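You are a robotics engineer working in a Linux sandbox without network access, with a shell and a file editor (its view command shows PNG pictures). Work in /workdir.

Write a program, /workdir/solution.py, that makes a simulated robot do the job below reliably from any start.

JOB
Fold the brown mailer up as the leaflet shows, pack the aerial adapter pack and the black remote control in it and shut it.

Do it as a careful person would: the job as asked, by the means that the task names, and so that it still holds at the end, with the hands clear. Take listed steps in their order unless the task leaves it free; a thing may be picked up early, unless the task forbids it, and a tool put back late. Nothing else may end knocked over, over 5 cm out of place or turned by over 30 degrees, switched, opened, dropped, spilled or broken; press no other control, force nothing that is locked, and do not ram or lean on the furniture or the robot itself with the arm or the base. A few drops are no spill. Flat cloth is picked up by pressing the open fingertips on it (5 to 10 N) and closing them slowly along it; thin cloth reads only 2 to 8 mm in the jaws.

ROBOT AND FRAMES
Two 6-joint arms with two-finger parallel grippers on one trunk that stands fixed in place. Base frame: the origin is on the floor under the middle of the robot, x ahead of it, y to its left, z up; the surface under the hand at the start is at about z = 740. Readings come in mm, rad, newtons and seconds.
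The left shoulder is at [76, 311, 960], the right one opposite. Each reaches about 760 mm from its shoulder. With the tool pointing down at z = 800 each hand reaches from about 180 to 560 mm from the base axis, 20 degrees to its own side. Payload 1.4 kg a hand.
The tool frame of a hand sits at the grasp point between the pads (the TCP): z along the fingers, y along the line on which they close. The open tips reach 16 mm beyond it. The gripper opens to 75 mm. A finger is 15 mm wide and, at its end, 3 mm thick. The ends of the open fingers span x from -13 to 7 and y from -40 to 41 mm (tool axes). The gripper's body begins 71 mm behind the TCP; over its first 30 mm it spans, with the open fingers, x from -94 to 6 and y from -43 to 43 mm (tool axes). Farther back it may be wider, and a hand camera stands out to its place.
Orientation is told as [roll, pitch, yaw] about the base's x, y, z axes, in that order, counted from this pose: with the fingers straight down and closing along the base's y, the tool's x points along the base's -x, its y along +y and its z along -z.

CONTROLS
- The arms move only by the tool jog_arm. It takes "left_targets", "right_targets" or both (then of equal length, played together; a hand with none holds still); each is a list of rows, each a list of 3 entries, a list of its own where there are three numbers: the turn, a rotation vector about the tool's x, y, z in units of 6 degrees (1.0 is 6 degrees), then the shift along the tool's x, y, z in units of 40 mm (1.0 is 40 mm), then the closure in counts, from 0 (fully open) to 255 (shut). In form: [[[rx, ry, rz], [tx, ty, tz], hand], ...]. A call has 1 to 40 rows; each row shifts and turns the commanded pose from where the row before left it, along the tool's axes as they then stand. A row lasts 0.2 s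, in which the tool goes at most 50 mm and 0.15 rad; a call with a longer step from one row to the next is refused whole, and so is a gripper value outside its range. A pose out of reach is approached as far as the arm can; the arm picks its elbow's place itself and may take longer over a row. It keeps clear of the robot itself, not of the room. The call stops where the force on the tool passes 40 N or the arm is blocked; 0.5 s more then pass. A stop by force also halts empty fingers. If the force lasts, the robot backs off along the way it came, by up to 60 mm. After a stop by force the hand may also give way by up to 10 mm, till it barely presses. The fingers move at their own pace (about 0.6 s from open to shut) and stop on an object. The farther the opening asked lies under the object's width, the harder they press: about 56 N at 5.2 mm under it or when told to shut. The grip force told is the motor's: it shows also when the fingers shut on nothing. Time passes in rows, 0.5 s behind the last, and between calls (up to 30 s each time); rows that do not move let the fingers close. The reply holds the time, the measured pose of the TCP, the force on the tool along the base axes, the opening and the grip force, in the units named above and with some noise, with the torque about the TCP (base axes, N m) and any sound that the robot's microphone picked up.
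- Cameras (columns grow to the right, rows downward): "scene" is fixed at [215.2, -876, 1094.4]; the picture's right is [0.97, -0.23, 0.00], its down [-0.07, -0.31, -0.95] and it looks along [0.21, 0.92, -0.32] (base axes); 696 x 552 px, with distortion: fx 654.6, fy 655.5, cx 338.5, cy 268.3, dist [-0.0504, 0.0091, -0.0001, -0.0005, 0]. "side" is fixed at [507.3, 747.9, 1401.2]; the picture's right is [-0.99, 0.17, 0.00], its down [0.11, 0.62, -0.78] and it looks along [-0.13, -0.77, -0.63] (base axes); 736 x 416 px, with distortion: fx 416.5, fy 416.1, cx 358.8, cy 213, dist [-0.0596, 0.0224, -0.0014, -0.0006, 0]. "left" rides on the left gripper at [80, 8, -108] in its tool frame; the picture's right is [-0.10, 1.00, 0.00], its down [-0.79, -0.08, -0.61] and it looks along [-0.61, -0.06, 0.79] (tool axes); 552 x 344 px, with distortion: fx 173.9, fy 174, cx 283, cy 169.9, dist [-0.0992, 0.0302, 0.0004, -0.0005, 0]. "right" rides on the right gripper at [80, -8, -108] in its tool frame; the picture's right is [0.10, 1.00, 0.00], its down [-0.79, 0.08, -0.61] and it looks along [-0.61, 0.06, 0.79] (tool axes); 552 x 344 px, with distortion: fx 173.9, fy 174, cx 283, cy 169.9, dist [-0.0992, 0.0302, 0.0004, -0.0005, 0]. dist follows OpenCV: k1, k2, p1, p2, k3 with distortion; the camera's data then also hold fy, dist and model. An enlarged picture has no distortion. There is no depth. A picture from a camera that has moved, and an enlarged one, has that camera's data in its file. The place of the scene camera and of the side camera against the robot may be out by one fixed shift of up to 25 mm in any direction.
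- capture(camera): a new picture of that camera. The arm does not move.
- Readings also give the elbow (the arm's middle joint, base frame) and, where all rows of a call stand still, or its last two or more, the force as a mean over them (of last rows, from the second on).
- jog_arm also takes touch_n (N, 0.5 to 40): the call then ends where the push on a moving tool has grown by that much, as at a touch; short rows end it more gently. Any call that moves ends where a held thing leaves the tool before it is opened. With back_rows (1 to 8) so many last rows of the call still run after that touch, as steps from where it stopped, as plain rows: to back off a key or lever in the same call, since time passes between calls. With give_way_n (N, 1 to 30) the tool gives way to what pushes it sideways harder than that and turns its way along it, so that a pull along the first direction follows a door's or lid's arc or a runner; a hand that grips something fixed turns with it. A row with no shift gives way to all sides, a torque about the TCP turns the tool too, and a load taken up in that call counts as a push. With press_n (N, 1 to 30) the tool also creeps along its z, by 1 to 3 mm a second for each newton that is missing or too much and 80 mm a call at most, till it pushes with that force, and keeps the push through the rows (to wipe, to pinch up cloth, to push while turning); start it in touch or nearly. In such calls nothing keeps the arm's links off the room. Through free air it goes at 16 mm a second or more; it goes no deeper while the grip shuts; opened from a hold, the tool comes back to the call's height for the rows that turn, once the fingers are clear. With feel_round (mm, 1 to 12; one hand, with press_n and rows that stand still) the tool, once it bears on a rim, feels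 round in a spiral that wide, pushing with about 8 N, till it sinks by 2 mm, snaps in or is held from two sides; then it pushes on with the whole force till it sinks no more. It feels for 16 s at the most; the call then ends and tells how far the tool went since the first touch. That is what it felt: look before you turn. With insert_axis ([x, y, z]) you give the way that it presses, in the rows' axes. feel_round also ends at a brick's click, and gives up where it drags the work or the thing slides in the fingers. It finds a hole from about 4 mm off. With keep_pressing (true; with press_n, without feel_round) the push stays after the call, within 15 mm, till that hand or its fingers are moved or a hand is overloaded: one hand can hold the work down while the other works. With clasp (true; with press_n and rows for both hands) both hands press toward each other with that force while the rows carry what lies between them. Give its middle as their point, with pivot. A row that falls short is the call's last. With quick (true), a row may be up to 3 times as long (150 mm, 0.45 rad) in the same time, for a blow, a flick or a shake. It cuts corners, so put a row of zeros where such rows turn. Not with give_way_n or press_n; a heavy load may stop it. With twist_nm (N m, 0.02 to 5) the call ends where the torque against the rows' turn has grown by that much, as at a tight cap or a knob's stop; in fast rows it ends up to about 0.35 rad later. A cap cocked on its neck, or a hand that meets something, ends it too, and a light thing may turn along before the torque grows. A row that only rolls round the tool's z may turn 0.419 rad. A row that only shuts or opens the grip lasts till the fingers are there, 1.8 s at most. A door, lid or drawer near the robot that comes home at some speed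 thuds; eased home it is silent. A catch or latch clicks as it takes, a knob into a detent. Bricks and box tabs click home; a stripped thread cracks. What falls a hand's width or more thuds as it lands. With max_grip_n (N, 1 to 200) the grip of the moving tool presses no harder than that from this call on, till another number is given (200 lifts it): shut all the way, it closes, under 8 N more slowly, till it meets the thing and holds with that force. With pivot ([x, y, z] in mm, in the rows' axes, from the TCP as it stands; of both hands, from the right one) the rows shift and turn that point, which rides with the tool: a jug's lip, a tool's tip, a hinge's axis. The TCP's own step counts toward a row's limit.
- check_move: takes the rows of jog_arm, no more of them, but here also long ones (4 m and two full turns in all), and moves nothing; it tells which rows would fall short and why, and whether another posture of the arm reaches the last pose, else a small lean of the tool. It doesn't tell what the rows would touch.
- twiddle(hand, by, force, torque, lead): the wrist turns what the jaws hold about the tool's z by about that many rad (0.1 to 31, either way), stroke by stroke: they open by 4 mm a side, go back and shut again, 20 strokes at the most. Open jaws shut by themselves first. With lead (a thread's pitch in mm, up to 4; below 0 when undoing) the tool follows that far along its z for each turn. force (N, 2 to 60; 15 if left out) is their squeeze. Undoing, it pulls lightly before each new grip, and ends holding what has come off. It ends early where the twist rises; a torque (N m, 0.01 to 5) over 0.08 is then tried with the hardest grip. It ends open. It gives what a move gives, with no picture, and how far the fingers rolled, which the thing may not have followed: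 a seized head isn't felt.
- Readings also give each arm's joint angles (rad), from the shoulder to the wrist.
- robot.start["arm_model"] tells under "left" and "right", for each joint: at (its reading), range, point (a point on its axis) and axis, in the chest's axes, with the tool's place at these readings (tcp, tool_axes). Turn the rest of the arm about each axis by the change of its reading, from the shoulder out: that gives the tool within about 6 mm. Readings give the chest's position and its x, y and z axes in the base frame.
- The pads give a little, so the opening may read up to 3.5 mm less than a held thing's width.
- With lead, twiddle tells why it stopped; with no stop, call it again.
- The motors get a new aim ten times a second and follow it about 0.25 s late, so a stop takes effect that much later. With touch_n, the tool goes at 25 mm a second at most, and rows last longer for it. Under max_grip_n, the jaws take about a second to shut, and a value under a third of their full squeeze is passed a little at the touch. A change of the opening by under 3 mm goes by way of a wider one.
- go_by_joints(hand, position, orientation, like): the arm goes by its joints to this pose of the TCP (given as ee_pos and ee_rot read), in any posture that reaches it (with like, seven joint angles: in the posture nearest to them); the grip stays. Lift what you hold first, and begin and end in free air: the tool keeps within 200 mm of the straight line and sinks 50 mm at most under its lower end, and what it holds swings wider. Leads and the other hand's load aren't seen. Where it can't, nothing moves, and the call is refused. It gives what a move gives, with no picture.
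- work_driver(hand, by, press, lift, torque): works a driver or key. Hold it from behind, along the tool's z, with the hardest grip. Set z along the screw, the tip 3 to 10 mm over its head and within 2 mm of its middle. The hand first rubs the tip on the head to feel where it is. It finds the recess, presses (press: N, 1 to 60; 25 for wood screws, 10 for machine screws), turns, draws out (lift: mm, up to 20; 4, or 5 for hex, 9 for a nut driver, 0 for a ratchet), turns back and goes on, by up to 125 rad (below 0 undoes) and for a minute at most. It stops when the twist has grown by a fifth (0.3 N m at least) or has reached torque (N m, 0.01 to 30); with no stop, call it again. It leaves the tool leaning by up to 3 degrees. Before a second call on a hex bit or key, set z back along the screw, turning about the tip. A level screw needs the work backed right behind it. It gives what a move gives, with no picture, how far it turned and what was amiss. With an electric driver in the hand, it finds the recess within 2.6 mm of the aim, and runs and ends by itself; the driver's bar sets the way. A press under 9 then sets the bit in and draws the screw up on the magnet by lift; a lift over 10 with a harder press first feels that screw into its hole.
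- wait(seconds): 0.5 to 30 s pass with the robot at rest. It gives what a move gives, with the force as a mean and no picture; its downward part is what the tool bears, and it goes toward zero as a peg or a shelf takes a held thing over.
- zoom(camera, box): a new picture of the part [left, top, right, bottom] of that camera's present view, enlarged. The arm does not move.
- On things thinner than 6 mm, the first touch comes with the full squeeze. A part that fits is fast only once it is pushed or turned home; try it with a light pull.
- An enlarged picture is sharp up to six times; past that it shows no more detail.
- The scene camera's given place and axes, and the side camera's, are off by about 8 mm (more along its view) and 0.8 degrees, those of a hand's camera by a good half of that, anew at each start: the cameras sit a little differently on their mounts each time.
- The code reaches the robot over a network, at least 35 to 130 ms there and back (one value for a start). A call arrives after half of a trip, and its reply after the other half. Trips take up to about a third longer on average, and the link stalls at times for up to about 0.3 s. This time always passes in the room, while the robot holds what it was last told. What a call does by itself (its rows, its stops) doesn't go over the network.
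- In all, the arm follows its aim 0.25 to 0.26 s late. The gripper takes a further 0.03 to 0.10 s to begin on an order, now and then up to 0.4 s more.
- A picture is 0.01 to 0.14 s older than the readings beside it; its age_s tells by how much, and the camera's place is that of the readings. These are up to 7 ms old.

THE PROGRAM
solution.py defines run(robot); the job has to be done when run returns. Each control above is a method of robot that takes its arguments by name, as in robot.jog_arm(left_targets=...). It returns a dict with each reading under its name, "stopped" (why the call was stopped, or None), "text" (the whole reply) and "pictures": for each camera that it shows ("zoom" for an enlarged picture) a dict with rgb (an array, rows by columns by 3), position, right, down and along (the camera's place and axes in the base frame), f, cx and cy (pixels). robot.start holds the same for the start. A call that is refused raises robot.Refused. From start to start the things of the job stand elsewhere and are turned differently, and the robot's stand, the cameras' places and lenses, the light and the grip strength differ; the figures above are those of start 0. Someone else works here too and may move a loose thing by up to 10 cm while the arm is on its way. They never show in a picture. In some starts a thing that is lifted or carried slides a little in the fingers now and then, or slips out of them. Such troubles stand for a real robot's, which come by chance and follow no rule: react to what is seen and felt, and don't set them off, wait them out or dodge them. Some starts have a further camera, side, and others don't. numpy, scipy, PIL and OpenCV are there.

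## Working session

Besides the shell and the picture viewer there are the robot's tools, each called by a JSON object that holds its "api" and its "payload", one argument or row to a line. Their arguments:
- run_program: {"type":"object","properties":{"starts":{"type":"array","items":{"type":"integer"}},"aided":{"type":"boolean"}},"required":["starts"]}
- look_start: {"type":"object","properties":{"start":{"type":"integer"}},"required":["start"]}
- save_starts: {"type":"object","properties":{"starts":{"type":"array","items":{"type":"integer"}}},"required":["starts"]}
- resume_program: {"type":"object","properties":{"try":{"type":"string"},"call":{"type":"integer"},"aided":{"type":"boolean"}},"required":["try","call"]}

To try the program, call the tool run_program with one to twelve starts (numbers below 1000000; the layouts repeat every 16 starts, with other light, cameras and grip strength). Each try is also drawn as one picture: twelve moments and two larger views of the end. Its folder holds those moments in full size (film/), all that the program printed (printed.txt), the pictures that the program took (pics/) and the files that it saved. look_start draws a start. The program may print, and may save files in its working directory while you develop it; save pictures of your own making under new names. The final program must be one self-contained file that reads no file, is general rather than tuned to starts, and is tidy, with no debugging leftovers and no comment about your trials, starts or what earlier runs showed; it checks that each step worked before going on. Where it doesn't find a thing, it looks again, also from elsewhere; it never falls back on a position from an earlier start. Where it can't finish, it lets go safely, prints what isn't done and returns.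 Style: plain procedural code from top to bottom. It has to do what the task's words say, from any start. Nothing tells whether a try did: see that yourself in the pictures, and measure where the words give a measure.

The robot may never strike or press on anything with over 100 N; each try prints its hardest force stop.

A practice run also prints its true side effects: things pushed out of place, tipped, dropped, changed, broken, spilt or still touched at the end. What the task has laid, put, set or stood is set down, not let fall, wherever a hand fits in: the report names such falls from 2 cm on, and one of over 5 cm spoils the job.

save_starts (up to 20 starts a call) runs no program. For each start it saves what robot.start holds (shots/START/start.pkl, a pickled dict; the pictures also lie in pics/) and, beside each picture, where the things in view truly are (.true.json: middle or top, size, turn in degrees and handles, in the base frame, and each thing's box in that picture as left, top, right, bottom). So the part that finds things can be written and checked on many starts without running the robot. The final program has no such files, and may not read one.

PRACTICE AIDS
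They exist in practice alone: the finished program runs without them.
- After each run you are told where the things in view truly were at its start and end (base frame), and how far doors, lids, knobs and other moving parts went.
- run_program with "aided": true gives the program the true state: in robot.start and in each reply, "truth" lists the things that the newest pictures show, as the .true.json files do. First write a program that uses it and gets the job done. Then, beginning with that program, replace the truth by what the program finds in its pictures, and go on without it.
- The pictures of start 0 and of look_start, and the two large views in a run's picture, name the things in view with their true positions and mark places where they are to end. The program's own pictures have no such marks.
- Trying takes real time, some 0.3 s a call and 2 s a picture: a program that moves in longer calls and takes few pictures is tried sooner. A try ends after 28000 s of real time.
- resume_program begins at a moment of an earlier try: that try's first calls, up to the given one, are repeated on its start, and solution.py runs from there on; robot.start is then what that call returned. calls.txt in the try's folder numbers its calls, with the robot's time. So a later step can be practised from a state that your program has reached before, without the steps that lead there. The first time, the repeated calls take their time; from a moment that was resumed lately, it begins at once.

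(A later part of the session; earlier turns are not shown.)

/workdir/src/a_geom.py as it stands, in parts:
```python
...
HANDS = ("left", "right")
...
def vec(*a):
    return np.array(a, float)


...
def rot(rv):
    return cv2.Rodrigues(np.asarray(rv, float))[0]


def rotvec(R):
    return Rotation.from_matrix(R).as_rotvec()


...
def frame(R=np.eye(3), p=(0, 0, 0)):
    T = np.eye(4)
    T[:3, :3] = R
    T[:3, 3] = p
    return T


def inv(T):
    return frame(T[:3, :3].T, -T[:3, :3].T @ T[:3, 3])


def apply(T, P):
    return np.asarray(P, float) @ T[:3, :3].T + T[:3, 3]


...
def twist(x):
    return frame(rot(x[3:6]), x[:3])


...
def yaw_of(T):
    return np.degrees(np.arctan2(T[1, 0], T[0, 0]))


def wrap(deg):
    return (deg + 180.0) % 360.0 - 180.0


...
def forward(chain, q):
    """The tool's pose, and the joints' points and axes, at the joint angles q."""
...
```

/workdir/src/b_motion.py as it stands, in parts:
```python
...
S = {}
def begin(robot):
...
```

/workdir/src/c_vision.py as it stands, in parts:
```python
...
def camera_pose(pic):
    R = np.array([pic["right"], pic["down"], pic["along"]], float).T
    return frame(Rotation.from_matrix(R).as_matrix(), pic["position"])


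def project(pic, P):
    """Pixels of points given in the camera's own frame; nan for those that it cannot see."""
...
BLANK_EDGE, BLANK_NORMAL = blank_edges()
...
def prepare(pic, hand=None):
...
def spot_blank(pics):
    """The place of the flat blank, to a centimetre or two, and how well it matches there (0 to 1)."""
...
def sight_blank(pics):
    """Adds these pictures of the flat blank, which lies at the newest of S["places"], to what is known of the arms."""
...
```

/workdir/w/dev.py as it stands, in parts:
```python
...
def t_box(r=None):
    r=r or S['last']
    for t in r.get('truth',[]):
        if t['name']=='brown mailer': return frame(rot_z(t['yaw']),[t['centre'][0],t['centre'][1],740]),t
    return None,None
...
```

{"api": "run_program", "payload": {
  "starts": [6,8,11,14],
  "aided": true
}}

```text
start 6: the program ran to its end; ended at 30 s after 30 calls; force stops 0; side effects: none; picture: runs/014_start6/film.png
truly, at the start (base frame, mm): brown mailer middle [345.0, -54.0, 741.0], turned -180.0 degrees; aerial adapter pack middle [312.0, -479.0, 750.0], turned 7.0 degrees; brown mailer inside top [345.0, -58.0, 743.0], turned -180.0 degrees; black remote control middle [257.0, 230.0, 749.0], turned -63.0 degrees; brown mailer lid middle [346.0, -228.0, 741.0], turned to -0.0 degrees (shut 90.0, open 0.0); brown mailer right front ear middle [230.0, 32.0, 741.0], turned to -0.0 degrees (shut 90.0, open 0.0); brown mailer back wall middle [346.0, -142.0, 741.0], turned to -0.0 degrees (shut 90.0, open 0.0); brown mailer right lid wing middle [241.0, -229.0, 741.0], turned to 0.0 degrees (shut 90.0, open 0.0); brown mailer front wall middle [344.0, 34.0, 741.0], turned to 0.0 degrees (shut 90.0, open 0.0); brown mailer tuck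 flap middle [347.0, -311.0, 741.0], turned to -0.0 degrees (shut 90.0, open 0.0); brown mailer right back ear middle [231.0, -141.0, 741.0], turned to 0.0 degrees (shut 90.0, open 0.0); brown mailer right outer wall middle [220.0, -55.0, 741.0], turned to -0.0 degrees (shut 90.0, open 0.0); brown mailer left lid wing middle [451.0, -228.0, 741.0], turned to 0.0 degrees (shut 90.0, open 0.0); brown mailer right wall top middle [185.0, -55.0, 741.0], turned to -0.0 degrees (shut 90.0, open 0.0); brown mailer left back ear middle [461.0, -140.0, 741.0], turned to 0.0 degrees (shut 90.0, open 0.0); brown mailer right inner wall middle [151.0, -55.0, 741.0], turned to -0.0 degrees (shut 90.0, open 0.0)
truly, at the end (base frame, mm): brown mailer middle [345.0, -54.0, 741.0], turned -180.0 degrees; aerial adapter pack middle [312.0, -479.0, 750.0], turned 7.0 degrees; brown mailer inside top [345.0, -58.0, 743.0], turned -180.0 degrees; black remote control middle [257.0, 230.0, 749.0], turned -63.0 degrees; brown mailer back wall middle [346.0, -142.0, 741.0], turned to -0.0 degrees (shut 90.0, open 0.0); brown mailer front wall middle [344.0, 34.0, 741.0], turned to 0.0 degrees (shut 90.0, open 0.0); brown mailer lid middle [346.0, -228.0, 741.0], turned to -0.0 degrees (shut 90.0, open 0.0); brown mailer right back ear middle [231.0, -141.0, 741.0], turned to 0.0 degrees (shut 90.0, open 0.0); brown mailer right front ear middle [230.0, 32.0, 741.0], turned to -0.0 degrees (shut 90.0, open 0.0); brown mailer right lid wing middle [241.0, -229.0, 741.0], turned to 0.0 degrees (shut 90.0, open 0.0); brown mailer left back ear middle [461.0, -140.0, 741.0], turned to 0.0 degrees (shut 90.0, open 0.0); brown mailer left front ear middle [459.0, 33.0, 741.0], turned to -0.0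 degrees (shut 90.0, open 0.0); brown mailer right outer wall middle [220.0, -55.0, 741.0], turned to -0.0 degrees (shut 90.0, open 0.0); brown mailer left lid wing middle [451.0, -228.0, 741.0], turned to 0.0 degrees (shut 90.0, open 0.0); brown mailer tuck flap middle [347.0, -311.0, 741.0], turned to -0.0 degrees (shut 90.0, open 0.0); brown mailer right wall top middle [185.0, -55.0, 741.0], turned to -0.0 degrees (shut 90.0, open 0.0)
truly, parts that move: brown mailer lid turns from 90 (shut) to 0 (open) degrees: -0 at the start, -0 to -0 on the way, -0 at the end; brown mailer right front ear turns from 90 (shut) to 0 (open) degrees: -0 at the start, -0 to -0 on the way, -0 at the end; brown mailer back wall turns from 90 (shut) to 0 (open) degrees: -0 at the start, -0 to -0 on the way, -0 at the end; brown mailer right lid wing turns from 90 (shut) to 0 (open) degrees: 0 at the start, 0 to 0 on the way, 0 at the end; brown mailer front wall turns from 90 (shut) to 0 (open) degrees: 0 at the start, 0 to 0 on the way, 0 at the end; brown mailer tuck flap turns from 90 (shut) to 0 (open) degrees: -0 at the start, -0 to -0 on the way, -0 at the end; brown mailer right back ear turns from 90 (shut) to 0 (open) degrees: 0 at the start, 0 to 0 on the way, 0 at the end; brown mailer right outer wall turns from 90 (shut) to 0 (open) degrees: -0 at the start, -0 to -0 on the way, -0 at the end
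(300, 330, 970, 0, 0, 90) None [array([-0.4,  1.3,  1.6]), array([-0.7, -1.2, -0.2])]
(400, 170, 970, 0, 0, 90) None [array([-1.3, -0.4,  1.9]), array([-1.2,  0.9, -0.3])]
(340, 120, 860, 0, 0, 90) None [array([ 0.2, -0.2,  1.8]), array([ 0.8, -0.3,  1.3])]
(330, 150, 820, 90, 0, 90) None [array([-0.4,  1.1, -1.5]), array([ 0.5, -0.5, -2.5])]
(380, 110, 800, 90, 45, 90) None [array([0. , 0.1, 1. ]), array([0.3, 0.5, 1.2])]
(380, 130, 810, 0, 60, 90) None [array([0.9, 0.5, 0.5]), array([-0.3,  0.3, -1.2])]
(400, 110, 800, 0, 25, 0) None [array([-0.3,  0.4,  0.8]), array([ 0. , -0.3,  0.2])]
(330, 150, 820, -45, 20, 90) None [array([ 0.2, -0.3, -1.2]), array([ 0. , -0.2, -2. ])]
(400, 150, 810, 120, 15, 90) None [array([-1.1,  0.1, -1.5]), array([-0.6,  0.9, -1.6])]
(330, 130, 820, 45, 35, 45) None [array([ 0.2,  0.5, -0.6]), array([ 0.9,  0.3, -1.3])]

start 8: the program ran to its end; ended at 31 s after 30 calls; force stops 0; side effects: none; picture: runs/014_start8/film.png
truly, at the start (base frame, mm): brown mailer middle [386.0, -33.0, 741.0], turned 15.0 degrees; aerial adapter pack middle [444.0, -325.0, 750.0], turned -4.0 degrees; brown mailer inside top [385.0, -30.0, 743.0], turned 15.0 degrees; black remote control middle [373.0, 340.0, 749.0], turned -91.0 degrees; brown mailer lid middle [340.0, 135.0, 741.0], turned to -0.0 degrees (shut 90.0, open 0.0); brown mailer left lid wing middle [238.0, 107.0, 741.0], turned to 0.0 degrees (shut 90.0, open 0.0); brown mailer back wall middle [363.0, 52.0, 741.0], turned to -0.0 degrees (shut 90.0, open 0.0); brown mailer tuck flap middle [318.0, 215.0, 741.0], turned to -0.0 degrees (shut 90.0, open 0.0); brown mailer left back ear middle [252.0, 20.0, 741.0], turned to 0.0 degrees (shut 90.0, open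 0.0); brown mailer right lid wing middle [441.0, 163.0, 741.0], turned to 0.0 degrees (shut 90.0, open 0.0); brown mailer right back ear middle [474.0, 81.0, 741.0], turned to 0.0 degrees (shut 90.0, open 0.0); brown mailer left outer wall middle [265.0, -66.0, 741.0], turned to -0.0 degrees (shut 90.0, open 0.0); brown mailer left wall top middle [232.0, -76.0, 741.0], turned to 0.0 degrees (shut 90.0, open 0.0); brown mailer right outer wall middle [506.0, 0.0, 741.0], turned to -0.0 degrees (shut 90.0, open 0.0); brown mailer left inner wall middle [199.0, -85.0, 741.0], turned to 0.0 degrees (shut 90.0, open 0.0); brown mailer right wall top middle [540.0, 9.0, 741.0], turned to 0.0 degrees (shut 90.0, open 0.0)
truly, at the end (base frame, mm): brown mailer middle [386.0, -33.0, 741.0], turned 15.0 degrees; aerial adapter pack middle [444.0, -325.0, 750.0], turned -4.0 degrees; brown mailer inside top [385.0, -30.0, 743.0], turned 15.0 degrees; black remote control middle [373.0, 340.0, 749.0], turned -91.0 degrees; brown mailer left front ear middle [298.0, -147.0, 741.0], turned to -0.0 degrees (shut 90.0, open 0.0); brown mailer lid middle [340.0, 135.0, 741.0], turned to -0.0 degrees (shut 90.0, open 0.0); brown mailer back wall middle [363.0, 52.0, 741.0], turned to -0.0 degrees (shut 90.0, open 0.0); brown mailer front wall middle [409.0, -118.0, 741.0], turned to 0.0 degrees (shut 90.0, open 0.0); brown mailer left lid wing middle [238.0, 107.0, 741.0], turned to 0.0 degrees (shut 90.0, open 0.0); brown mailer tuck flap middle [318.0, 215.0, 741.0], turned to -0.0 degrees (shut 90.0, open 0.0); brown mailer left back ear middle [252.0, 20.0, 741.0], turned to 0.0 degrees (shut 90.0, open 0.0); brown mailer left outer wall middle [265.0, -66.0, 741.0], turned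 to -0.0 degrees (shut 90.0, open 0.0); brown mailer right lid wing middle [441.0, 163.0, 741.0], turned to 0.0 degrees (shut 90.0, open 0.0); brown mailer left wall top middle [232.0, -76.0, 741.0], turned to 0.0 degrees (shut 90.0, open 0.0); brown mailer right back ear middle [474.0, 81.0, 741.0], turned to 0.0 degrees (shut 90.0, open 0.0); brown mailer left inner wall middle [199.0, -85.0, 741.0], turned to 0.0 degrees (shut 90.0, open 0.0)
truly, parts that move: brown mailer lid turns from 90 (shut) to 0 (open) degrees: -0 at the start, -0 to -0 on the way, -0 at the end; brown mailer left lid wing turns from 90 (shut) to 0 (open) degrees: 0 at the start, 0 to 0 on the way, 0 at the end; brown mailer back wall turns from 90 (shut) to 0 (open) degrees: -0 at the start, -0 to -0 on the way, -0 at the end; brown mailer tuck flap turns from 90 (shut) to 0 (open) degrees: -0 at the start, -0 to -0 on the way, -0 at the end; brown mailer left back ear turns from 90 (shut) to 0 (open) degrees: 0 at the start, 0 to 0 on the way, 0 at the end; brown mailer right lid wing turns from 90 (shut) to 0 (open) degrees: 0 at the start, 0 to 0 on the way, 0 at the end; brown mailer right back ear turns from 90 (shut) to 0 (open) degrees: 0 at the start, 0 to 0 on the way, 0 at the end; brown mailer left outer wall turns from 90 (shut) to 0 (open) degrees: -0 at the start, -0 to -0 on the way, -0 at the end
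(300, 330, 970, 0, 0, 90) None [array([-0.6,  2.8, -0.4]), array([-0.5, -1.8,  1.7])]
(400, 170, 970, 0, 0, 90) None [array([-1.4, -2. , -0.9]), array([-0.3,  1. ,  0.6])]
(340, 120, 860, 0, 0, 90) None [array([ 0.6, -0.5,  2.4]), array([0.9, 0.9, 1.1])]
(330, 150, 820, 90, 0, 90) None [array([ 0.6,  1. , -1.2]), array([ 0.3,  0.3, -0.3])]
(380, 110, 800, 90, 45, 90) None [array([-0.3,  1. ,  0.9]), array([1.1, 0.8, 0.6])]
(380, 130, 810, 0, 60, 90) None [array([ 0.8, -0.5, -0.1]), array([0.5, 0. , 0.7])]
(400, 110, 800, 0, 25, 0) None [array([-0.2,  0.5, -0.1]), array([0.9, 0.3, 1.9])]
(330, 150, 820, -45, 20, 90) None [array([-1.6,  0.3, -2.8]), array([-0.3,  1.9, -0. ])]
(400, 150, 810, 120, 15, 90) None [array([ 0.4,  1.8, -2. ]), array([-0.6,  0.5, -1.5])]
(330, 130, 820, 45, 35, 45) None [array([ 0.7,  0.5, -1.1]), array([-0.3, -0.1, -1.4])]

start 11: the program ran to its end; ended at 31 s after 30 calls; force stops 0; side effects: none; picture: runs/014_start11/film.png
truly, at the start (base frame, mm): brown mailer middle [510.0, 5.0, 741.0], turned 68.0 degrees; aerial adapter pack middle [588.0, -366.0, 750.0], turned 134.0 degrees; brown mailer inside top [506.0, 7.0, 743.0], turned 68.0 degrees; black remote control middle [426.0, 299.0, 749.0], turned -35.0 degrees; brown mailer tuck flap middle [271.0, 100.0, 741.0], turned to -0.0 degrees (shut 90.0, open 0.0); brown mailer lid middle [348.0, 70.0, 741.0], turned to -0.0 degrees (shut 90.0, open 0.0); brown mailer right lid wing middle [386.0, 168.0, 741.0], turned to 0.0 degrees (shut 90.0, open 0.0); brown mailer back wall middle [428.0, 38.0, 741.0], turned to -0.0 degrees (shut 90.0, open 0.0); brown mailer left lid wing middle [308.0, -28.0, 741.0], turned to 0.0 degrees (shut 90.0, open 0.0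); brown mailer right back ear middle [472.0, 144.0, 741.0], turned to 0.0 degrees (shut 90.0, open 0.0); brown mailer left back ear middle [387.0, -70.0, 741.0], turned to 0.0 degrees (shut 90.0, open 0.0); brown mailer right outer wall middle [556.0, 121.0, 741.0], turned to -0.0 degrees (shut 90.0, open 0.0); brown mailer right wall top middle [569.0, 154.0, 741.0], turned to 0.0 degrees (shut 90.0, open 0.0); brown mailer left outer wall middle [464.0, -111.0, 741.0], turned to -0.0 degrees (shut 90.0, open 0.0); brown mailer right inner wall middle [582.0, 185.0, 741.0], turned to 0.0 degrees (shut 90.0, open 0.0); brown mailer left wall top middle [451.0, -143.0, 741.0], turned to 0.0 degrees (shut 90.0, open 0.0)
truly, at the end (base frame, mm): brown mailer middle [510.0, 5.0, 741.0], turned 68.0 degrees; aerial adapter pack middle [588.0, -366.0, 750.0], turned 134.0 degrees; brown mailer inside top [506.0, 7.0, 743.0], turned 68.0 degrees; black remote control middle [426.0, 299.0, 749.0], turned -35.0 degrees; brown mailer lid middle [348.0, 70.0, 741.0], turned to -0.0 degrees (shut 90.0, open 0.0); brown mailer tuck flap middle [271.0, 100.0, 741.0], turned to -0.0 degrees (shut 90.0, open 0.0); brown mailer right lid wing middle [386.0, 168.0, 741.0], turned to 0.0 degrees (shut 90.0, open 0.0); brown mailer left inner wall middle [438.0, -175.0, 741.0], turned to 0.0 degrees (shut 90.0, open 0.0); brown mailer left back ear middle [387.0, -70.0, 741.0], turned to 0.0 degrees (shut 90.0, open 0.0); brown mailer back wall middle [428.0, 38.0, 741.0], turned to -0.0 degrees (shut 90.0, open 0.0); brown mailer left wall top middle [451.0, -143.0, 741.0], turned to 0.0 degrees (shut 90.0, open 0.0); brown mailer left lid wing middle [308.0, -28.0, 741.0], turned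 to 0.0 degrees (shut 90.0, open 0.0); brown mailer left outer wall middle [464.0, -111.0, 741.0], turned to -0.0 degrees (shut 90.0, open 0.0); brown mailer right back ear middle [472.0, 144.0, 741.0], turned to 0.0 degrees (shut 90.0, open 0.0); brown mailer left front ear middle [548.0, -134.0, 741.0], turned to -0.0 degrees (shut 90.0, open 0.0); brown mailer right outer wall middle [556.0, 121.0, 741.0], turned to -0.0 degrees (shut 90.0, open 0.0)
truly, parts that move: brown mailer tuck flap turns from 90 (shut) to 0 (open) degrees: -0 at the start, -0 to -0 on the way, -0 at the end; brown mailer lid turns from 90 (shut) to 0 (open) degrees: -0 at the start, -0 to -0 on the way, -0 at the end; brown mailer right lid wing turns from 90 (shut) to 0 (open) degrees: 0 at the start, 0 to 0 on the way, 0 at the end; brown mailer back wall turns from 90 (shut) to 0 (open) degrees: -0 at the start, -0 to -0 on the way, -0 at the end; brown mailer left lid wing turns from 90 (shut) to 0 (open) degrees: 0 at the start, 0 to 0 on the way, 0 at the end; brown mailer right back ear turns from 90 (shut) to 0 (open) degrees: 0 at the start, 0 to 0 on the way, 0 at the end; brown mailer left back ear turns from 90 (shut) to 0 (open) degrees: 0 at the start, 0 to 0 on the way, 0 at the end; brown mailer right outer wall turns from 90 (shut) to 0 (open) degrees: -0 at the start, -0 to -0 on the way, -0 at the end
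(300, 330, 970, 0, 0, 90) None [array([ 0.3, -0.1,  0.2]), array([ 1.8, -0.6,  0.4])]
(400, 170, 970, 0, 0, 90) None [array([-0.1,  0.6,  1.6]), array([-1.6,  1.6,  1.3])]
(340, 120, 860, 0, 0, 90) None [array([ 1. , -1.2,  2.1]), array([-0.8,  0.6,  0.2])]
(330, 150, 820, 90, 0, 90) None [array([ 0.1,  1.6, -2. ]), array([ 0.2, -1.1, -1.3])]
(380, 110, 800, 90, 45, 90) None [array([ 0.8, -0.6,  1.7]), array([ 0.9, -0.4, -0.2])]
(380, 130, 810, 0, 60, 90) None [array([ 1.4, -0. ,  0.3]), array([ 0.6,  0. , -0.2])]
(400, 110, 800, 0, 25, 0) None [array([-0.1, -0.2,  0.6]), array([-0.5, -0.1,  0.7])]
(330, 150, 820, -45, 20, 90) None [array([ 0.5, -0.3, -1.9]), array([ 0.6, -0.2, -1.9])]
(400, 150, 810, 120, 15, 90) None [array([-0.4, -0.2, -1.6]), array([-0.9, -0.1, -2.1])]
(330, 130, 820, 45, 35, 45) None [array([ 0.3,  0.5, -1.8]), array([ 0.4, -0.7, -1.6])]

start 14: the program ran to its end; ended at 30 s after 30 calls; force stops 0; side effects: none; picture: runs/014_start14/film.png
truly, at the start (base frame, mm): brown mailer middle [355.0, -57.0, 741.0], turned 44.0 degrees; aerial adapter pack middle [488.0, -237.0, 750.0], turned -8.0 degrees; brown mailer inside top [353.0, -54.0, 743.0], turned 44.0 degrees; black remote control middle [441.0, 274.0, 749.0], turned -105.0 degrees; brown mailer right lid wing middle [310.0, 142.0, 741.0], turned to 0.0 degrees (shut 90.0, open 0.0); brown mailer right back ear middle [378.0, 85.0, 741.0], turned to 0.0 degrees (shut 90.0, open 0.0); brown mailer lid middle [234.0, 69.0, 741.0], turned to -0.0 degrees (shut 90.0, open 0.0); brown mailer back wall middle [294.0, 6.0, 741.0], turned to -0.0 degrees (shut 90.0, open 0.0); brown mailer tuck flap middle [177.0, 128.0, 741.0], turned to -0.0 degrees (shut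 90.0, open 0.0); brown mailer right outer wall middle [445.0, 30.0, 741.0], turned to -0.0 degrees (shut 90.0, open 0.0); brown mailer right wall top middle [471.0, 54.0, 741.0], turned to 0.0 degrees (shut 90.0, open 0.0); brown mailer right inner wall middle [495.0, 78.0, 741.0], turned to 0.0 degrees (shut 90.0, open 0.0); brown mailer left lid wing middle [158.0, -4.0, 741.0], turned to 0.0 degrees (shut 90.0, open 0.0); brown mailer left back ear middle [212.0, -74.0, 741.0], turned to 0.0 degrees (shut 90.0, open 0.0); brown mailer right front ear middle [498.0, -40.0, 741.0], turned to -0.0 degrees (shut 90.0, open 0.0); brown mailer front wall middle [416.0, -120.0, 741.0], turned to 0.0 degrees (shut 90.0, open 0.0)
truly, at the end (base frame, mm): brown mailer middle [355.0, -57.0, 741.0], turned 44.0 degrees; aerial adapter pack middle [488.0, -237.0, 750.0], turned -8.0 degrees; brown mailer inside top [353.0, -54.0, 743.0], turned 44.0 degrees; black remote control middle [441.0, 274.0, 749.0], turned -105.0 degrees; brown mailer right lid wing middle [310.0, 142.0, 741.0], turned to 0.0 degrees (shut 90.0, open 0.0); brown mailer left front ear middle [333.0, -199.0, 741.0], turned to -0.0 degrees (shut 90.0, open 0.0); brown mailer right back ear middle [378.0, 85.0, 741.0], turned to 0.0 degrees (shut 90.0, open 0.0); brown mailer left outer wall middle [265.0, -144.0, 741.0], turned to -0.0 degrees (shut 90.0, open 0.0); brown mailer left wall top middle [240.0, -168.0, 741.0], turned to 0.0 degrees (shut 90.0, open 0.0); brown mailer front wall middle [416.0, -120.0, 741.0], turned to 0.0 degrees (shut 90.0, open 0.0); brown mailer lid middle [234.0, 69.0, 741.0], turned to -0.0 degrees (shut 90.0, open 0.0); brown mailer back wall middle [294.0, 6.0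, 741.0], turned to -0.0 degrees (shut 90.0, open 0.0); brown mailer left inner wall middle [215.0, -192.0, 741.0], turned to 0.0 degrees (shut 90.0, open 0.0); brown mailer right outer wall middle [445.0, 30.0, 741.0], turned to -0.0 degrees (shut 90.0, open 0.0); brown mailer left back ear middle [212.0, -74.0, 741.0], turned to 0.0 degrees (shut 90.0, open 0.0); brown mailer right wall top middle [471.0, 54.0, 741.0], turned to 0.0 degrees (shut 90.0, open 0.0)
truly, parts that move: brown mailer right lid wing turns from 90 (shut) to 0 (open) degrees: 0 at the start, 0 to 0 on the way, 0 at the end; brown mailer right back ear turns from 90 (shut) to 0 (open) degrees: 0 at the start, 0 to 0 on the way, 0 at the end; brown mailer lid turns from 90 (shut) to 0 (open) degrees: -0 at the start, -0 to -0 on the way, -0 at the end; brown mailer back wall turns from 90 (shut) to 0 (open) degrees: -0 at the start, -0 to -0 on the way, -0 at the end; brown mailer tuck flap turns from 90 (shut) to 0 (open) degrees: -0 at the start, -0 to -0 on the way, -0 at the end; brown mailer right outer wall turns from 90 (shut) to 0 (open) degrees: -0 at the start, -0 to -0 on the way, -0 at the end; brown mailer right wall top turns from 90 (shut) to 0 (open) degrees: 0 at the start, 0 to 0 on the way, 0 at the end; brown mailer right inner wall turns from 90 (shut) to 0 (open) degrees: 0 at the start, 0 to 0 on the way, 0 at the end
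(300, 330, 970, 0, 0, 90) None [array([ 1.7,  1.6, -0.9]), array([0.6, 0. , 1.1])]
(400, 170, 970, 0, 0, 90) None [array([-0.2,  1.4,  0. ]), array([-1.5,  0.6,  0.4])]
(340, 120, 860, 0, 0, 90) None [array([1.5, 0.6, 0.2]), array([-0.2,  1.8,  0.6])]
(330, 150, 820, 90, 0, 90) None [array([ 0.1,  1.5, -1.6]), array([-0.5, -0.9, -1.5])]
(380, 110, 800, 90, 45, 90) None [array([-0.3, -0.5,  0.8]), array([-1.1,  0. , -0.2])]
(380, 130, 810, 0, 60, 90) None [array([1.4, 0.2, 0.3]), array([0.6, 0.5, 1.2])]
(400, 110, 800, 0, 25, 0) None [array([-0.4, -0.5,  0.9]), array([0.3, 0.2, 1.7])]
(330, 150, 820, -45, 20, 90) None [array([-0.3,  0.2, -2.1]), array([ 0.2,  0.4, -0.2])]
(400, 150, 810, 120, 15, 90) None [array([-0.4,  1. , -2. ]), array([-0.8,  0.4, -2. ])]
(330, 130, 820, 45, 35, 45) None [array([ 0.6,  1.7, -1.2]), array([-0.2, -0.5, -1. ])]
```

```bash
cd /workdir; ls -l --time-style=full-iso runs/01[4-7]*/{solution.py,printed.txt} | awk '{print $7,$9}'
```

```text
19:59:04.228216541 runs/014_start11/printed.txt
19:58:18.002572282 runs/014_start11/solution.py
19:59:10.416216801 runs/014_start14/printed.txt
19:58:23.794581048 runs/014_start14/solution.py
19:59:09.200216750 runs/014_start6/printed.txt
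19:58:21.713871185 runs/014_start6/solution.py
19:59:12.608216893 runs/014_start8/printed.txt
19:58:26.938686918 runs/014_start8/solution.py
```

```bash
cd /workdir; cat > w/t2.py <<'EOF'
exec(open('/workdir/w/col.py').read())
np.set_printoptions(precision=2)
ims=[]
for d in sorted(glob.glob('runs/014*')):
    data,st,lg_=pickle.load(open(d+'/cal.pkl','rb'))
    class R: start=st
    begin(R);t0=time.time()
    def pics(i):
        S['last']=data[i][0];return [prepare(p,h) for h,p in data[i][1].items()]
    P=pics(0)+pics(1)
    B,sc=spot_blank(P);T=t_box(st)[0]
    print(d,'spot',B[:2,3]-T[:2,3],round(wrap(yaw_of(B)-yaw_of(T))),round(sc,2),round(time.time()-t0,1))
    S['places'].append(vec(*B[:2,3],yaw_of(B)))
    for i in range(1,10):
        P=pics(i);n=sight_blank(P)
        print(i,n,[round(p['dbg'][1],2) for p in P],S['places'][0]-[*T[:2,3],yaw_of(T)],round(time.time()-t0,1))
        if i in (1,4,5):
          for p in P[:1]:
            im=p['rgb'][...,::-1].copy();im[np.isnan(p['brown'])]//=2;im[np.isnan(p['brown']),2]+=60
            for x in project(p,apply(inv(p['dbg'][0]),BLANK_EDGE)):
                if np.isfinite(x).all() and abs(x).max()<1e4: cv2.circle(im,tuple(np.round(x).astype(int)),0,(0,255,0),-1)
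            ims.append(im)
    for h in HANDS:
        e=S['error'][h];print(h,np.degrees(e[:6]),e[6:9],np.degrees(e[9:12]),e[12:])
    print('chi',np.sqrt((S['dbg']**2).mean(1)))
cv2.imwrite('w/m.png',np.vstack([np.hstack(ims[i*3:i*3+3]) for i in range(len(ims)//3)]))
EOF
python3 w/t2.py
```

```text
runs/014_start11 spot [-14.   3.] 1 0.77 1.1
1 2 [np.float64(0.83), np.float64(0.8)] [-5.4  -1.8   0.62] 2.1
2 2 [np.float64(0.78), np.float64(0.82)] [-7.99 -2.09  0.05] 3.5
3 2 [np.float64(0.85), np.float64(0.94)] [-7.42 -7.64 -0.95] 5.0
4 2 [np.float64(0.74), np.float64(0.75)] [-8.22 -7.91 -0.94] 7.4
5 2 [np.float64(0.72), np.float64(0.65)] [-8.77 -7.94 -0.78] 11.0
6 2 [np.float64(0.73), np.float64(0.63)] [-9.83 -9.36 -0.9 ] 14.2
7 2 [np.float64(0.84), np.float64(0.71)] [-9.76 -9.21 -0.89] 18.7
8 2 [np.float64(0.92), np.float64(0.91)] [-9.75 -9.41 -0.9 ] 23.4
9 2 [np.float64(0.72), np.float64(0.73)] [-10.02  -9.34  -0.91] 29.6
left [ 1.25 -0.51  0.88 -0.2   0.43  1.42] [-1.4  -4.94  0.16] [ 0.1  -0.23 -0.07] [-0.22  0.2  -0.45]
right [-1.1  -0.29  1.18  2.45  0.99  4.45] [-1.53  4.7  -7.43] [-0.61 -0.39  0.26] [ 0.22 -0.2   0.2 ]
chi [0.5  0.77 0.37 0.46 0.47 0.44 0.3  0.33 0.57 0.67 0.51 0.75 0.23 0.51 0.37 0.32 0.49 0.43]
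runs/014_start14 spot [-11.  17.] 1 0.75 1.0
1 2 [np.float64(0.89), np.float64(0.94)] [ 6.35 -4.09  0.77] 1.8
2 2 [np.float64(0.97), np.float64(0.99)] [ 4.54 -1.81  0.16] 3.5
3 2 [np.float64(0.88), np.float64(0.82)] [5.98 0.72 0.7 ] 5.1
4 2 [np.float64(0.69), np.float64(0.65)] [6.01 1.53 0.49] 6.8
5 2 [np.float64(0.71), np.float64(0.81)] [6.07 2.8  0.6 ] 9.6
6 2 [np.float64(0.92), np.float64(0.88)] [5.83 2.73 0.61] 12.7
7 2 [np.float64(0.86), np.float64(0.96)] [5.92 2.69 0.61] 17.7
8 2 [np.float64(0.72), np.float64(0.85)] [5.94 2.64 0.61] 21.2
9 2 [np.float64(0.64), np.float64(0.74)] [5.86 3.1  0.66] 24.5
left [-1.22  0.03 -0.06  0.21 -0.75  2.12] [-4.8   2.28  0.77] [ 0.36 -0.27 -0.14] [ 0.22 -0.11 -0.56]
right [ 1.08 -0.43  0.19 -1.92  1.99  2.57] [ 1.33 -2.04  8.59] [-0.01 -0.02  0.17] [-0.22  0.11  0.06]
chi [0.32 0.5  0.24 0.33 0.41 0.46 0.28 0.25 0.46 0.29 0.46 0.32 0.28 0.32 0.3  0.24 0.31 0.25]
runs/014_start6 spot [3. 2.] -6 0.72 0.6
1 2 [np.float64(0.83), np.float64(0.81)] [ 14.37   1.28 360.87] 1.2
2 2 [np.float64(0.92), np.float64(0.84)] [ 15.7    4.44 360.49] 2.4
3 2 [np.float64(0.96), np.float64(0.81)] [ 18.8    7.89 361.65] 3.7
4 2 [np.float64(0.69), np.float64(0.58)] [ 20.95   8.01 361.77] 5.8
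5 2 [np.float64(0.71), np.float64(0.66)] [ 21.94   7.84 361.83] 8.2
6 2 [np.float64(0.84), np.float64(0.8)] [ 21.08   8.17 361.87] 10.7
7 2 [np.float64(0.9), np.float64(0.91)] [ 20.93   7.86 361.86] 13.2
8 2 [np.float64(0.76), np.float64(0.74)] [ 20.94   7.97 361.88] 15.6
9 2 [np.float64(0.71), np.float64(0.65)] [ 20.66   8.75 361.97] 20.6
left [-0.87 -0.22 -0.02 -2.61  2.17 -0.9 ] [-2.77  5.22  6.26] [-0.22 -0.05  0.04] [ 0.25 -1.11  0.52]
right [ 1.78 -0.72  0.53 -6.7   0.85 -2.62] [ 0.92 -2.19 -1.45] [-0.42  0.44 -0.16] [-0.25  1.11  1.76]
chi [0.57 0.82 0.51 0.42 0.45 0.54 0.4  0.63 0.38 0.57 0.64 0.65 0.34 0.57 0.41 0.33 0.51 0.43]
runs/014_start8 spot [-10.  -7.] -3 0.72 1.0
1 2 [np.float64(0.85), np.float64(0.83)] [ 3.84  3.85 -2.53] 2.1
2 2 [np.float64(0.9), np.float64(0.94)] [ 1.66  0.42 -1.12] 3.7
3 2 [np.float64(0.9), np.float64(0.76)] [-2.72 -1.17 -0.64] 6.0
4 2 [np.float64(0.71), np.float64(0.71)] [-2.13 -3.18 -0.03] 8.5
5 2 [np.float64(0.67), np.float64(0.69)] [-1.56 -2.84  0.15] 11.7
6 2 [np.float64(0.77), np.float64(0.76)] [-2.42 -3.97  0.02] 14.6
7 2 [np.float64(0.91), np.float64(0.94)] [-2.4  -4.09  0.01] 17.9
8 2 [np.float64(0.74), np.float64(0.71)] [-2.3  -4.13 -0.01] 20.8
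9 2 [np.float64(0.69), np.float64(0.74)] [-2.95 -4.02  0.02] 26.6
left [ 0.58 -0.35  0.62 -0.45  1.4   3.52] [ 6.13 -2.04 -5.5 ] [-0.34  0.03 -0.21] [-0.09 -0.5   0.36]
right [-0.33 -0.33  0.49  0.63 -0.25 -4.05] [ 1.54  1.61 -1.32] [-0.6  -0.14 -0.26] [ 0.09  0.5  -0.28]
chi [0.47 0.75 0.35 0.48 0.49 0.36 0.2  0.42 0.29 0.54 0.51 0.73 0.33 0.4  0.43 0.3  0.62 0.33]
```

View /workdir/w/m.png

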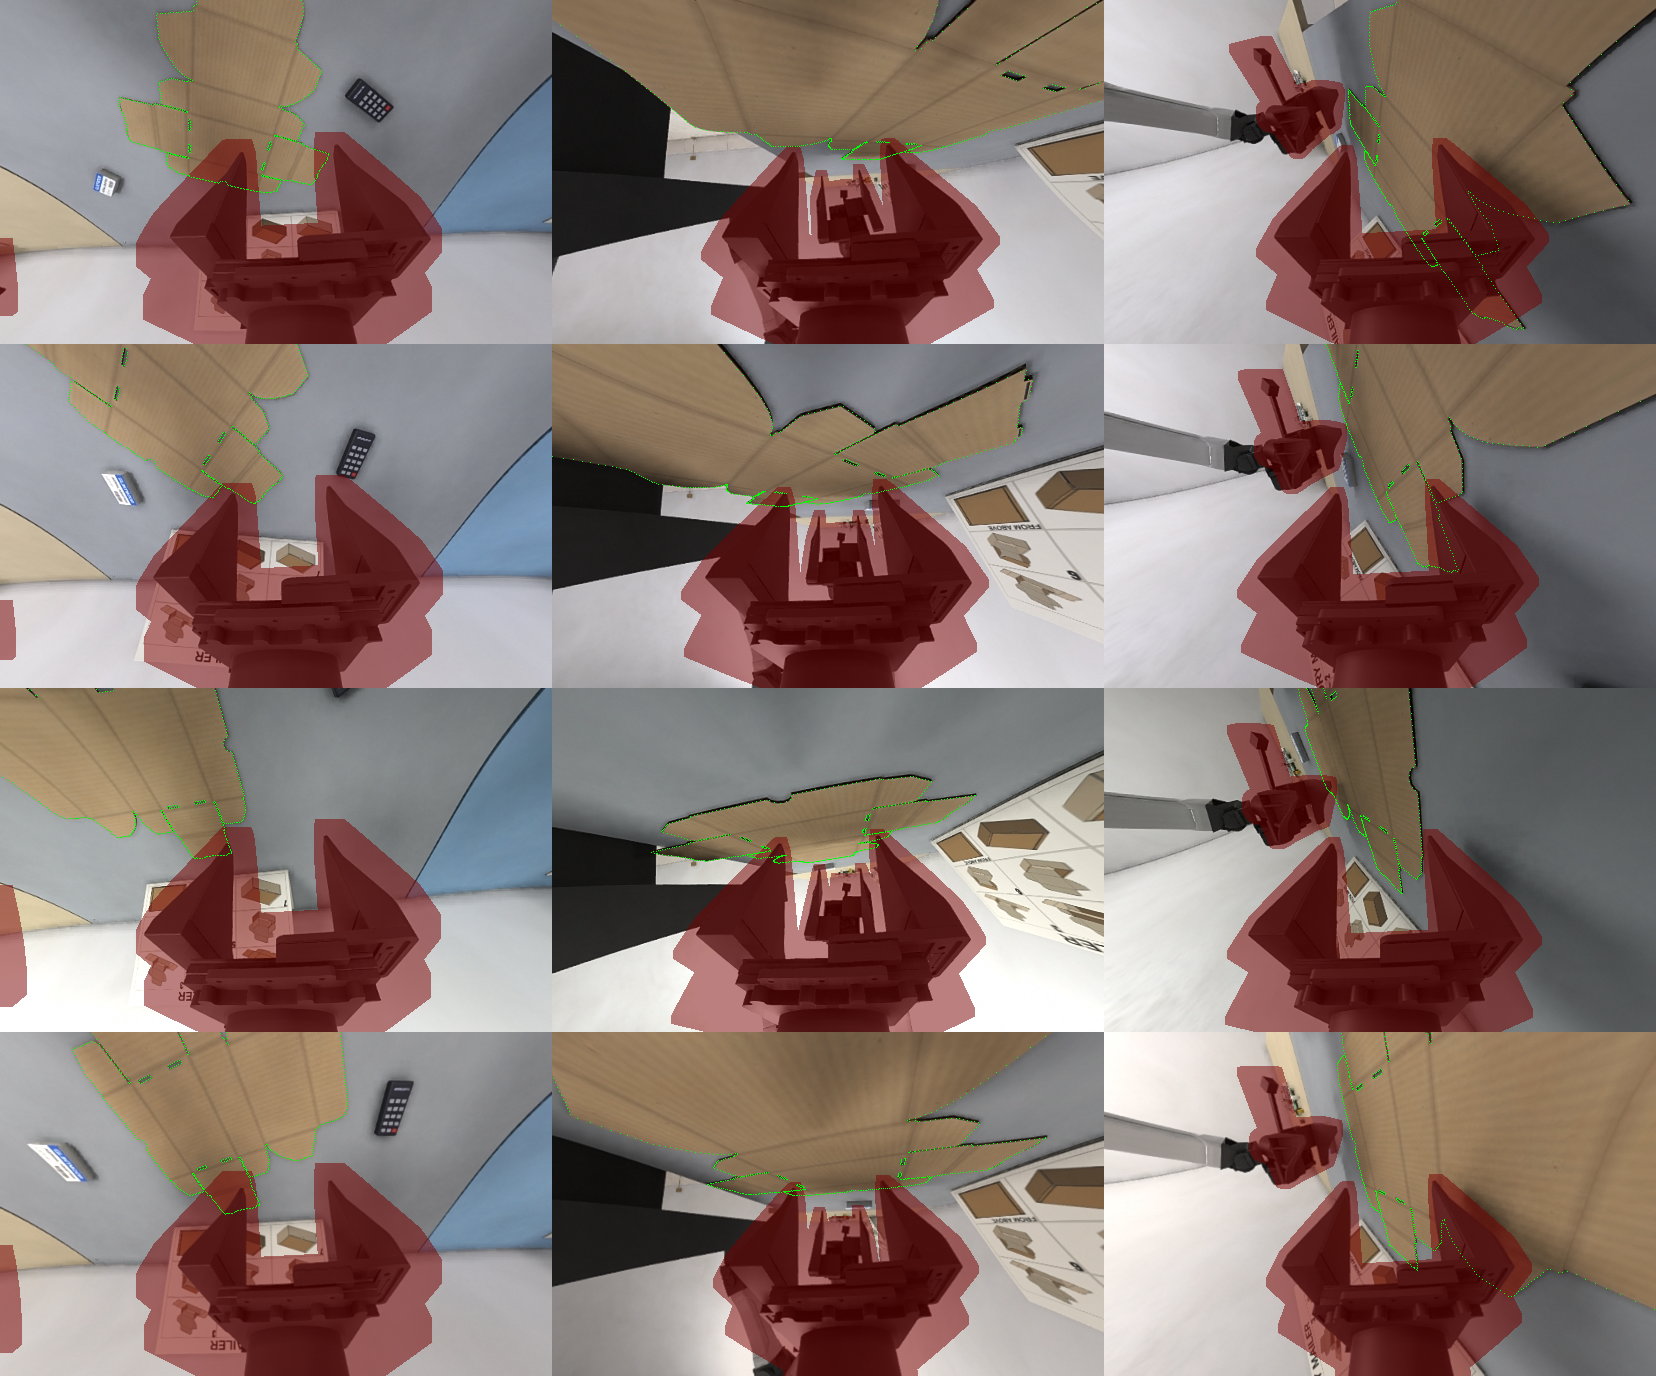

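```bash
cd /workdir; cat >> w/t2.py <<'EOF'
EOF
sed -i 's/^    print(.chi.,/    pickle.dump((S["sightings"],T,S["chain"]),open(d+"\/sight.pkl","wb"));print("chi",/' w/t2.py; python3 w/t2.py > /dev/null
cat > w/t3.py <<'EOF'
exec(open('/workdir/w/col.py').read())
np.set_printoptions(precision=2)
for d in sorted(glob.glob('runs/014*')):
    sg,B,S['chain']=pickle.load(open(d+'/sight.pkl','rb'))
    for hand in HANDS:
        D=[s for s in sg if s[0]['hand']==hand];ch=S['chain'][hand]
        def tp_(name,x,q):
            N=forward(ch,q)[0]
            if name=='joint': T=frame(p=x[12:15])@forward(ch,q+x[:6])[0]
            if name=='world': T=frame(rot(x[3:6])@N[:3,:3],N[:3,3]+x[12:15])
            if name=='orient': T=frame(forward(ch,q+x[:6])[0][:3,:3],N[:3,3]+x[12:15])
            return T,N
        for name in ('joint','world','orient'):
            def res(x):
                R=[]
                for p,_,C,W in D:
                    T,N=tp_(name,x,p['q'])
                    E=inv(B@C)@T@twist(x[6:12])@inv(N)@camera_pose(p)
                    R.append(W@np.r_[E[:3,3],rotvec(E[:3,:3])])
                return np.r_[np.ravel(R),x[6:9]/10,x[9:12]*57/.6,x[12:15]/100,x[:6]*57/20]
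            r=least_squares(res,np.zeros(15),x_scale='jac');x=r.x
            e=r.fun[:6*len(D)]
            dp=np.array([np.subtract(*[t[:3,3] for t in tp_(name,x,p['q'])]) for p,*_ in D])
            print(d[-7:],hand[0],name,'chi %.2f'%np.sqrt((e**2).mean()),np.degrees(x[:6]),x[6:9].round(1),np.degrees(x[9:12]).round(1),x[12:15].round(1),'tcp err',dp.mean(0).round(1),dp.std(0).round(1))
EOF
python3 w/t3.py
```

```text
start11 l joint chi 0.43 [ 0.42 -0.64  0.95 -0.18  0.45  1.59] [-1.4 -4.8  0. ] [ 0.1 -0.2  0. ] [ 5.5  2.8 -1.1] tcp err [ 0.9  2.7 -1. ] [0.8 1.1 0.5]
start11 l world chi 0.61 [ 0.    0.    0.    0.45 -0.09 -0.27] [-1.1 -5.9  1.1] [ 0.1 -0.2 -1.5] [ 1.2  3.4 -0.1] tcp err [ 1.2  3.4 -0.1] [0. 0. 0.]
start11 l orient chi 0.62 [0.41 0.03 0.03 0.03 0.47 1.58] [-1.  -5.9  1.2] [ 0.1 -0.2 -0. ] [ 1.2  3.5 -0.1] tcp err [ 1.2  3.5 -0.1] [0. 0. 0.]
start11 r joint chi 0.54 [-0.16 -0.57  1.49  2.43  1.    4.75] [-1.6  4.5 -7.8] [-0.6 -0.4 -0. ] [16.2  2.5 -0.6] tcp err [-0.3 -4.5 -2.8] [2.4 3.8 3.1]
start11 r world chi 1.73 [ 0.    0.    0.   -1.76  2.87 -0.57] [ 0.3  8.5 -2. ] [-0.6 -0.3  4.4] [ 1.6 -7.7  1.7] tcp err [ 1.6 -7.7  1.7] [0. 0. 0.]
start11 r orient chi 1.56 [-0.1   1.08  1.08  1.08  0.97  4.84] [ 0.8  8.4 -2. ] [-0.6 -0.4  0. ] [ 1.4 -7.6  1.9] tcp err [ 1.4 -7.6  1.9] [0. 0. 0.]
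start14 l joint chi 0.33 [-0.61 -0.29  0.2   0.27 -0.76  2.21] [-4.9  2.4  0.2] [ 0.4 -0.3 -0. ] [-0.7 -0.7 -1.9] tcp err [-1.6  0.7 -0.4] [1.1 0.9 1.2]
start14 l world chi 0.63 [ 0.    0.    0.   -0.53  0.51  0.86] [-5.   0.4  0.3] [ 0.5 -0.2 -1.8] [-0.9  1.8 -0.8] tcp err [-0.9  1.8 -0.8] [0. 0. 0.]
start14 l orient chi 0.56 [-0.59  0.05  0.05  0.05 -0.73  2.22] [-4.9  0.3  0.5] [ 0.4 -0.2 -0. ] [-1.   1.8 -0.6] tcp err [-1.   1.8 -0.6] [0. 0. 0.]
start14 r joint chi 0.34 [ 0.46 -0.41  0.21 -1.98  2.01  2.77] [ 1.4 -2.2  8.7] [-0. -0.  0.] [-8.9  0.3  0.3] tcp err [-1.9  1.1  1.1] [1.3 1.4 2.3]
start14 r world chi 1.56 [ 0.    0.    0.   -1.16 -2.44  0.12] [ 0.7 -1.3  6.7] [ 0.3 -0.2  2.8] [-1.9  1.2 -0.6] tcp err [-1.9  1.2 -0.6] [0. 0. 0.]
start14 r orient chi 1.40 [ 0.06 -0.66 -0.66 -0.66  2.    2.43] [ 0.8 -1.5  6.8] [-0.1 -0.2  0. ] [-1.7  1.  -0.6] tcp err [-1.7  1.  -0.6] [0. 0. 0.]
_start6 l joint chi 0.33 [ 0.64 -0.56  0.85 -3.01  2.16 -1.38] [-2.8  5.3  5.3] [-0.1 -0.1 -0. ] [-7.3 -4.1  1. ] tcp err [ 0.6 -5.7  0.9] [1.6 1.2 3.1]
_start6 l world chi 1.21 [ 0.    0.    0.    0.67 -3.46 -1.15] [-4.4  7.5  2.6] [-0.6 -0.2  0.3] [-0.9 -7.2 -0.7] tcp err [-0.9 -7.2 -0.7] [0. 0. 0.]
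_start6 l orient chi 0.99 [ 0.93 -0.92 -0.92 -0.92  2.23 -1.01] [-4.3  7.2  2. ] [-0.3 -0.   0. ] [-0.3 -7.2 -1.7] tcp err [-0.3 -7.2 -1.7] [0. 0. 0.]
_start6 r joint chi 0.44 [-0.5  -0.64  1.22 -7.4   0.81 -3.07] [ 1.  -2.  -1.4] [-0.5  0.4  0. ] [-28.3   5.4   4.7] tcp err [-4.4  6.6  5.3] [3.1 3.9 6.2]
_start6 r world chi 3.53 [ 0.    0.    0.    0.95 -6.77  0.3 ] [ -3.4  -5.8 -10.5] [-0.3  0.2 -2. ] [-5.6  9.5 -3.1] tcp err [-5.6  9.5 -3.1] [0. 0. 0.]
_start6 r orient chi 3.18 [-0.84 -2.22 -2.22 -2.22  1.01 -3.36] [ -3.1  -6.1 -10.4] [-0.7  0.4 -0. ] [-5.8  9.7 -3. ] tcp err [-5.8  9.7 -3. ] [0. 0. 0.]
_start8 l joint chi 0.42 [ 0.52 -0.54  0.96 -0.58  1.4   3.66] [ 6.1 -1.8 -5.8] [-0.3  0.   0. ] [3.8 2.5 0.3] tcp err [ 0.9  2.7 -0.5] [1.5 1.7 0.8]
_start8 l world chi 0.92 [ 0.    0.    0.    1.08 -0.66 -0.04] [ 6.2 -4.5 -4.9] [-0.4 -0.1 -3.4] [1.5 4.1 0.1] tcp err [1.5 4.1 0.1] [0. 0. 0.]
_start8 l orient chi 0.85 [ 0.36 -0.05 -0.05 -0.05  1.44  3.53] [ 6.5 -4.  -5.1] [-0.3 -0.  -0. ] [ 1.5  4.  -0.1] tcp err [ 1.5  4.  -0.1] [0. 0. 0.]
_start8 r joint chi 0.47 [-0.54 -0.69  0.9   0.62 -0.23 -4.5 ] [ 1.3  1.8 -2.2] [-0.7 -0.1 -0. ] [ 4.2  6.6 -1.5] tcp err [ 0.1  0.5 -1.3] [1.9 2.  0.8]
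_start8 r world chi 0.88 [ 0.    0.    0.   -0.15  0.54  0.06] [ 2.3 -1.4  0.2] [-0.8 -0.1 -3.8] [-0.8  1.5  1.2] tcp err [-0.8  1.5  1.2] [0. 0. 0.]
_start8 r orient chi 0.76 [-0.52  0.27  0.27  0.27 -0.18 -4.49] [ 2.4 -1.2  0.4] [-0.7 -0.2 -0. ] [-0.8  1.5  1.4] tcp err [-0.8  1.5  1.4] [0. 0. 0.]
```

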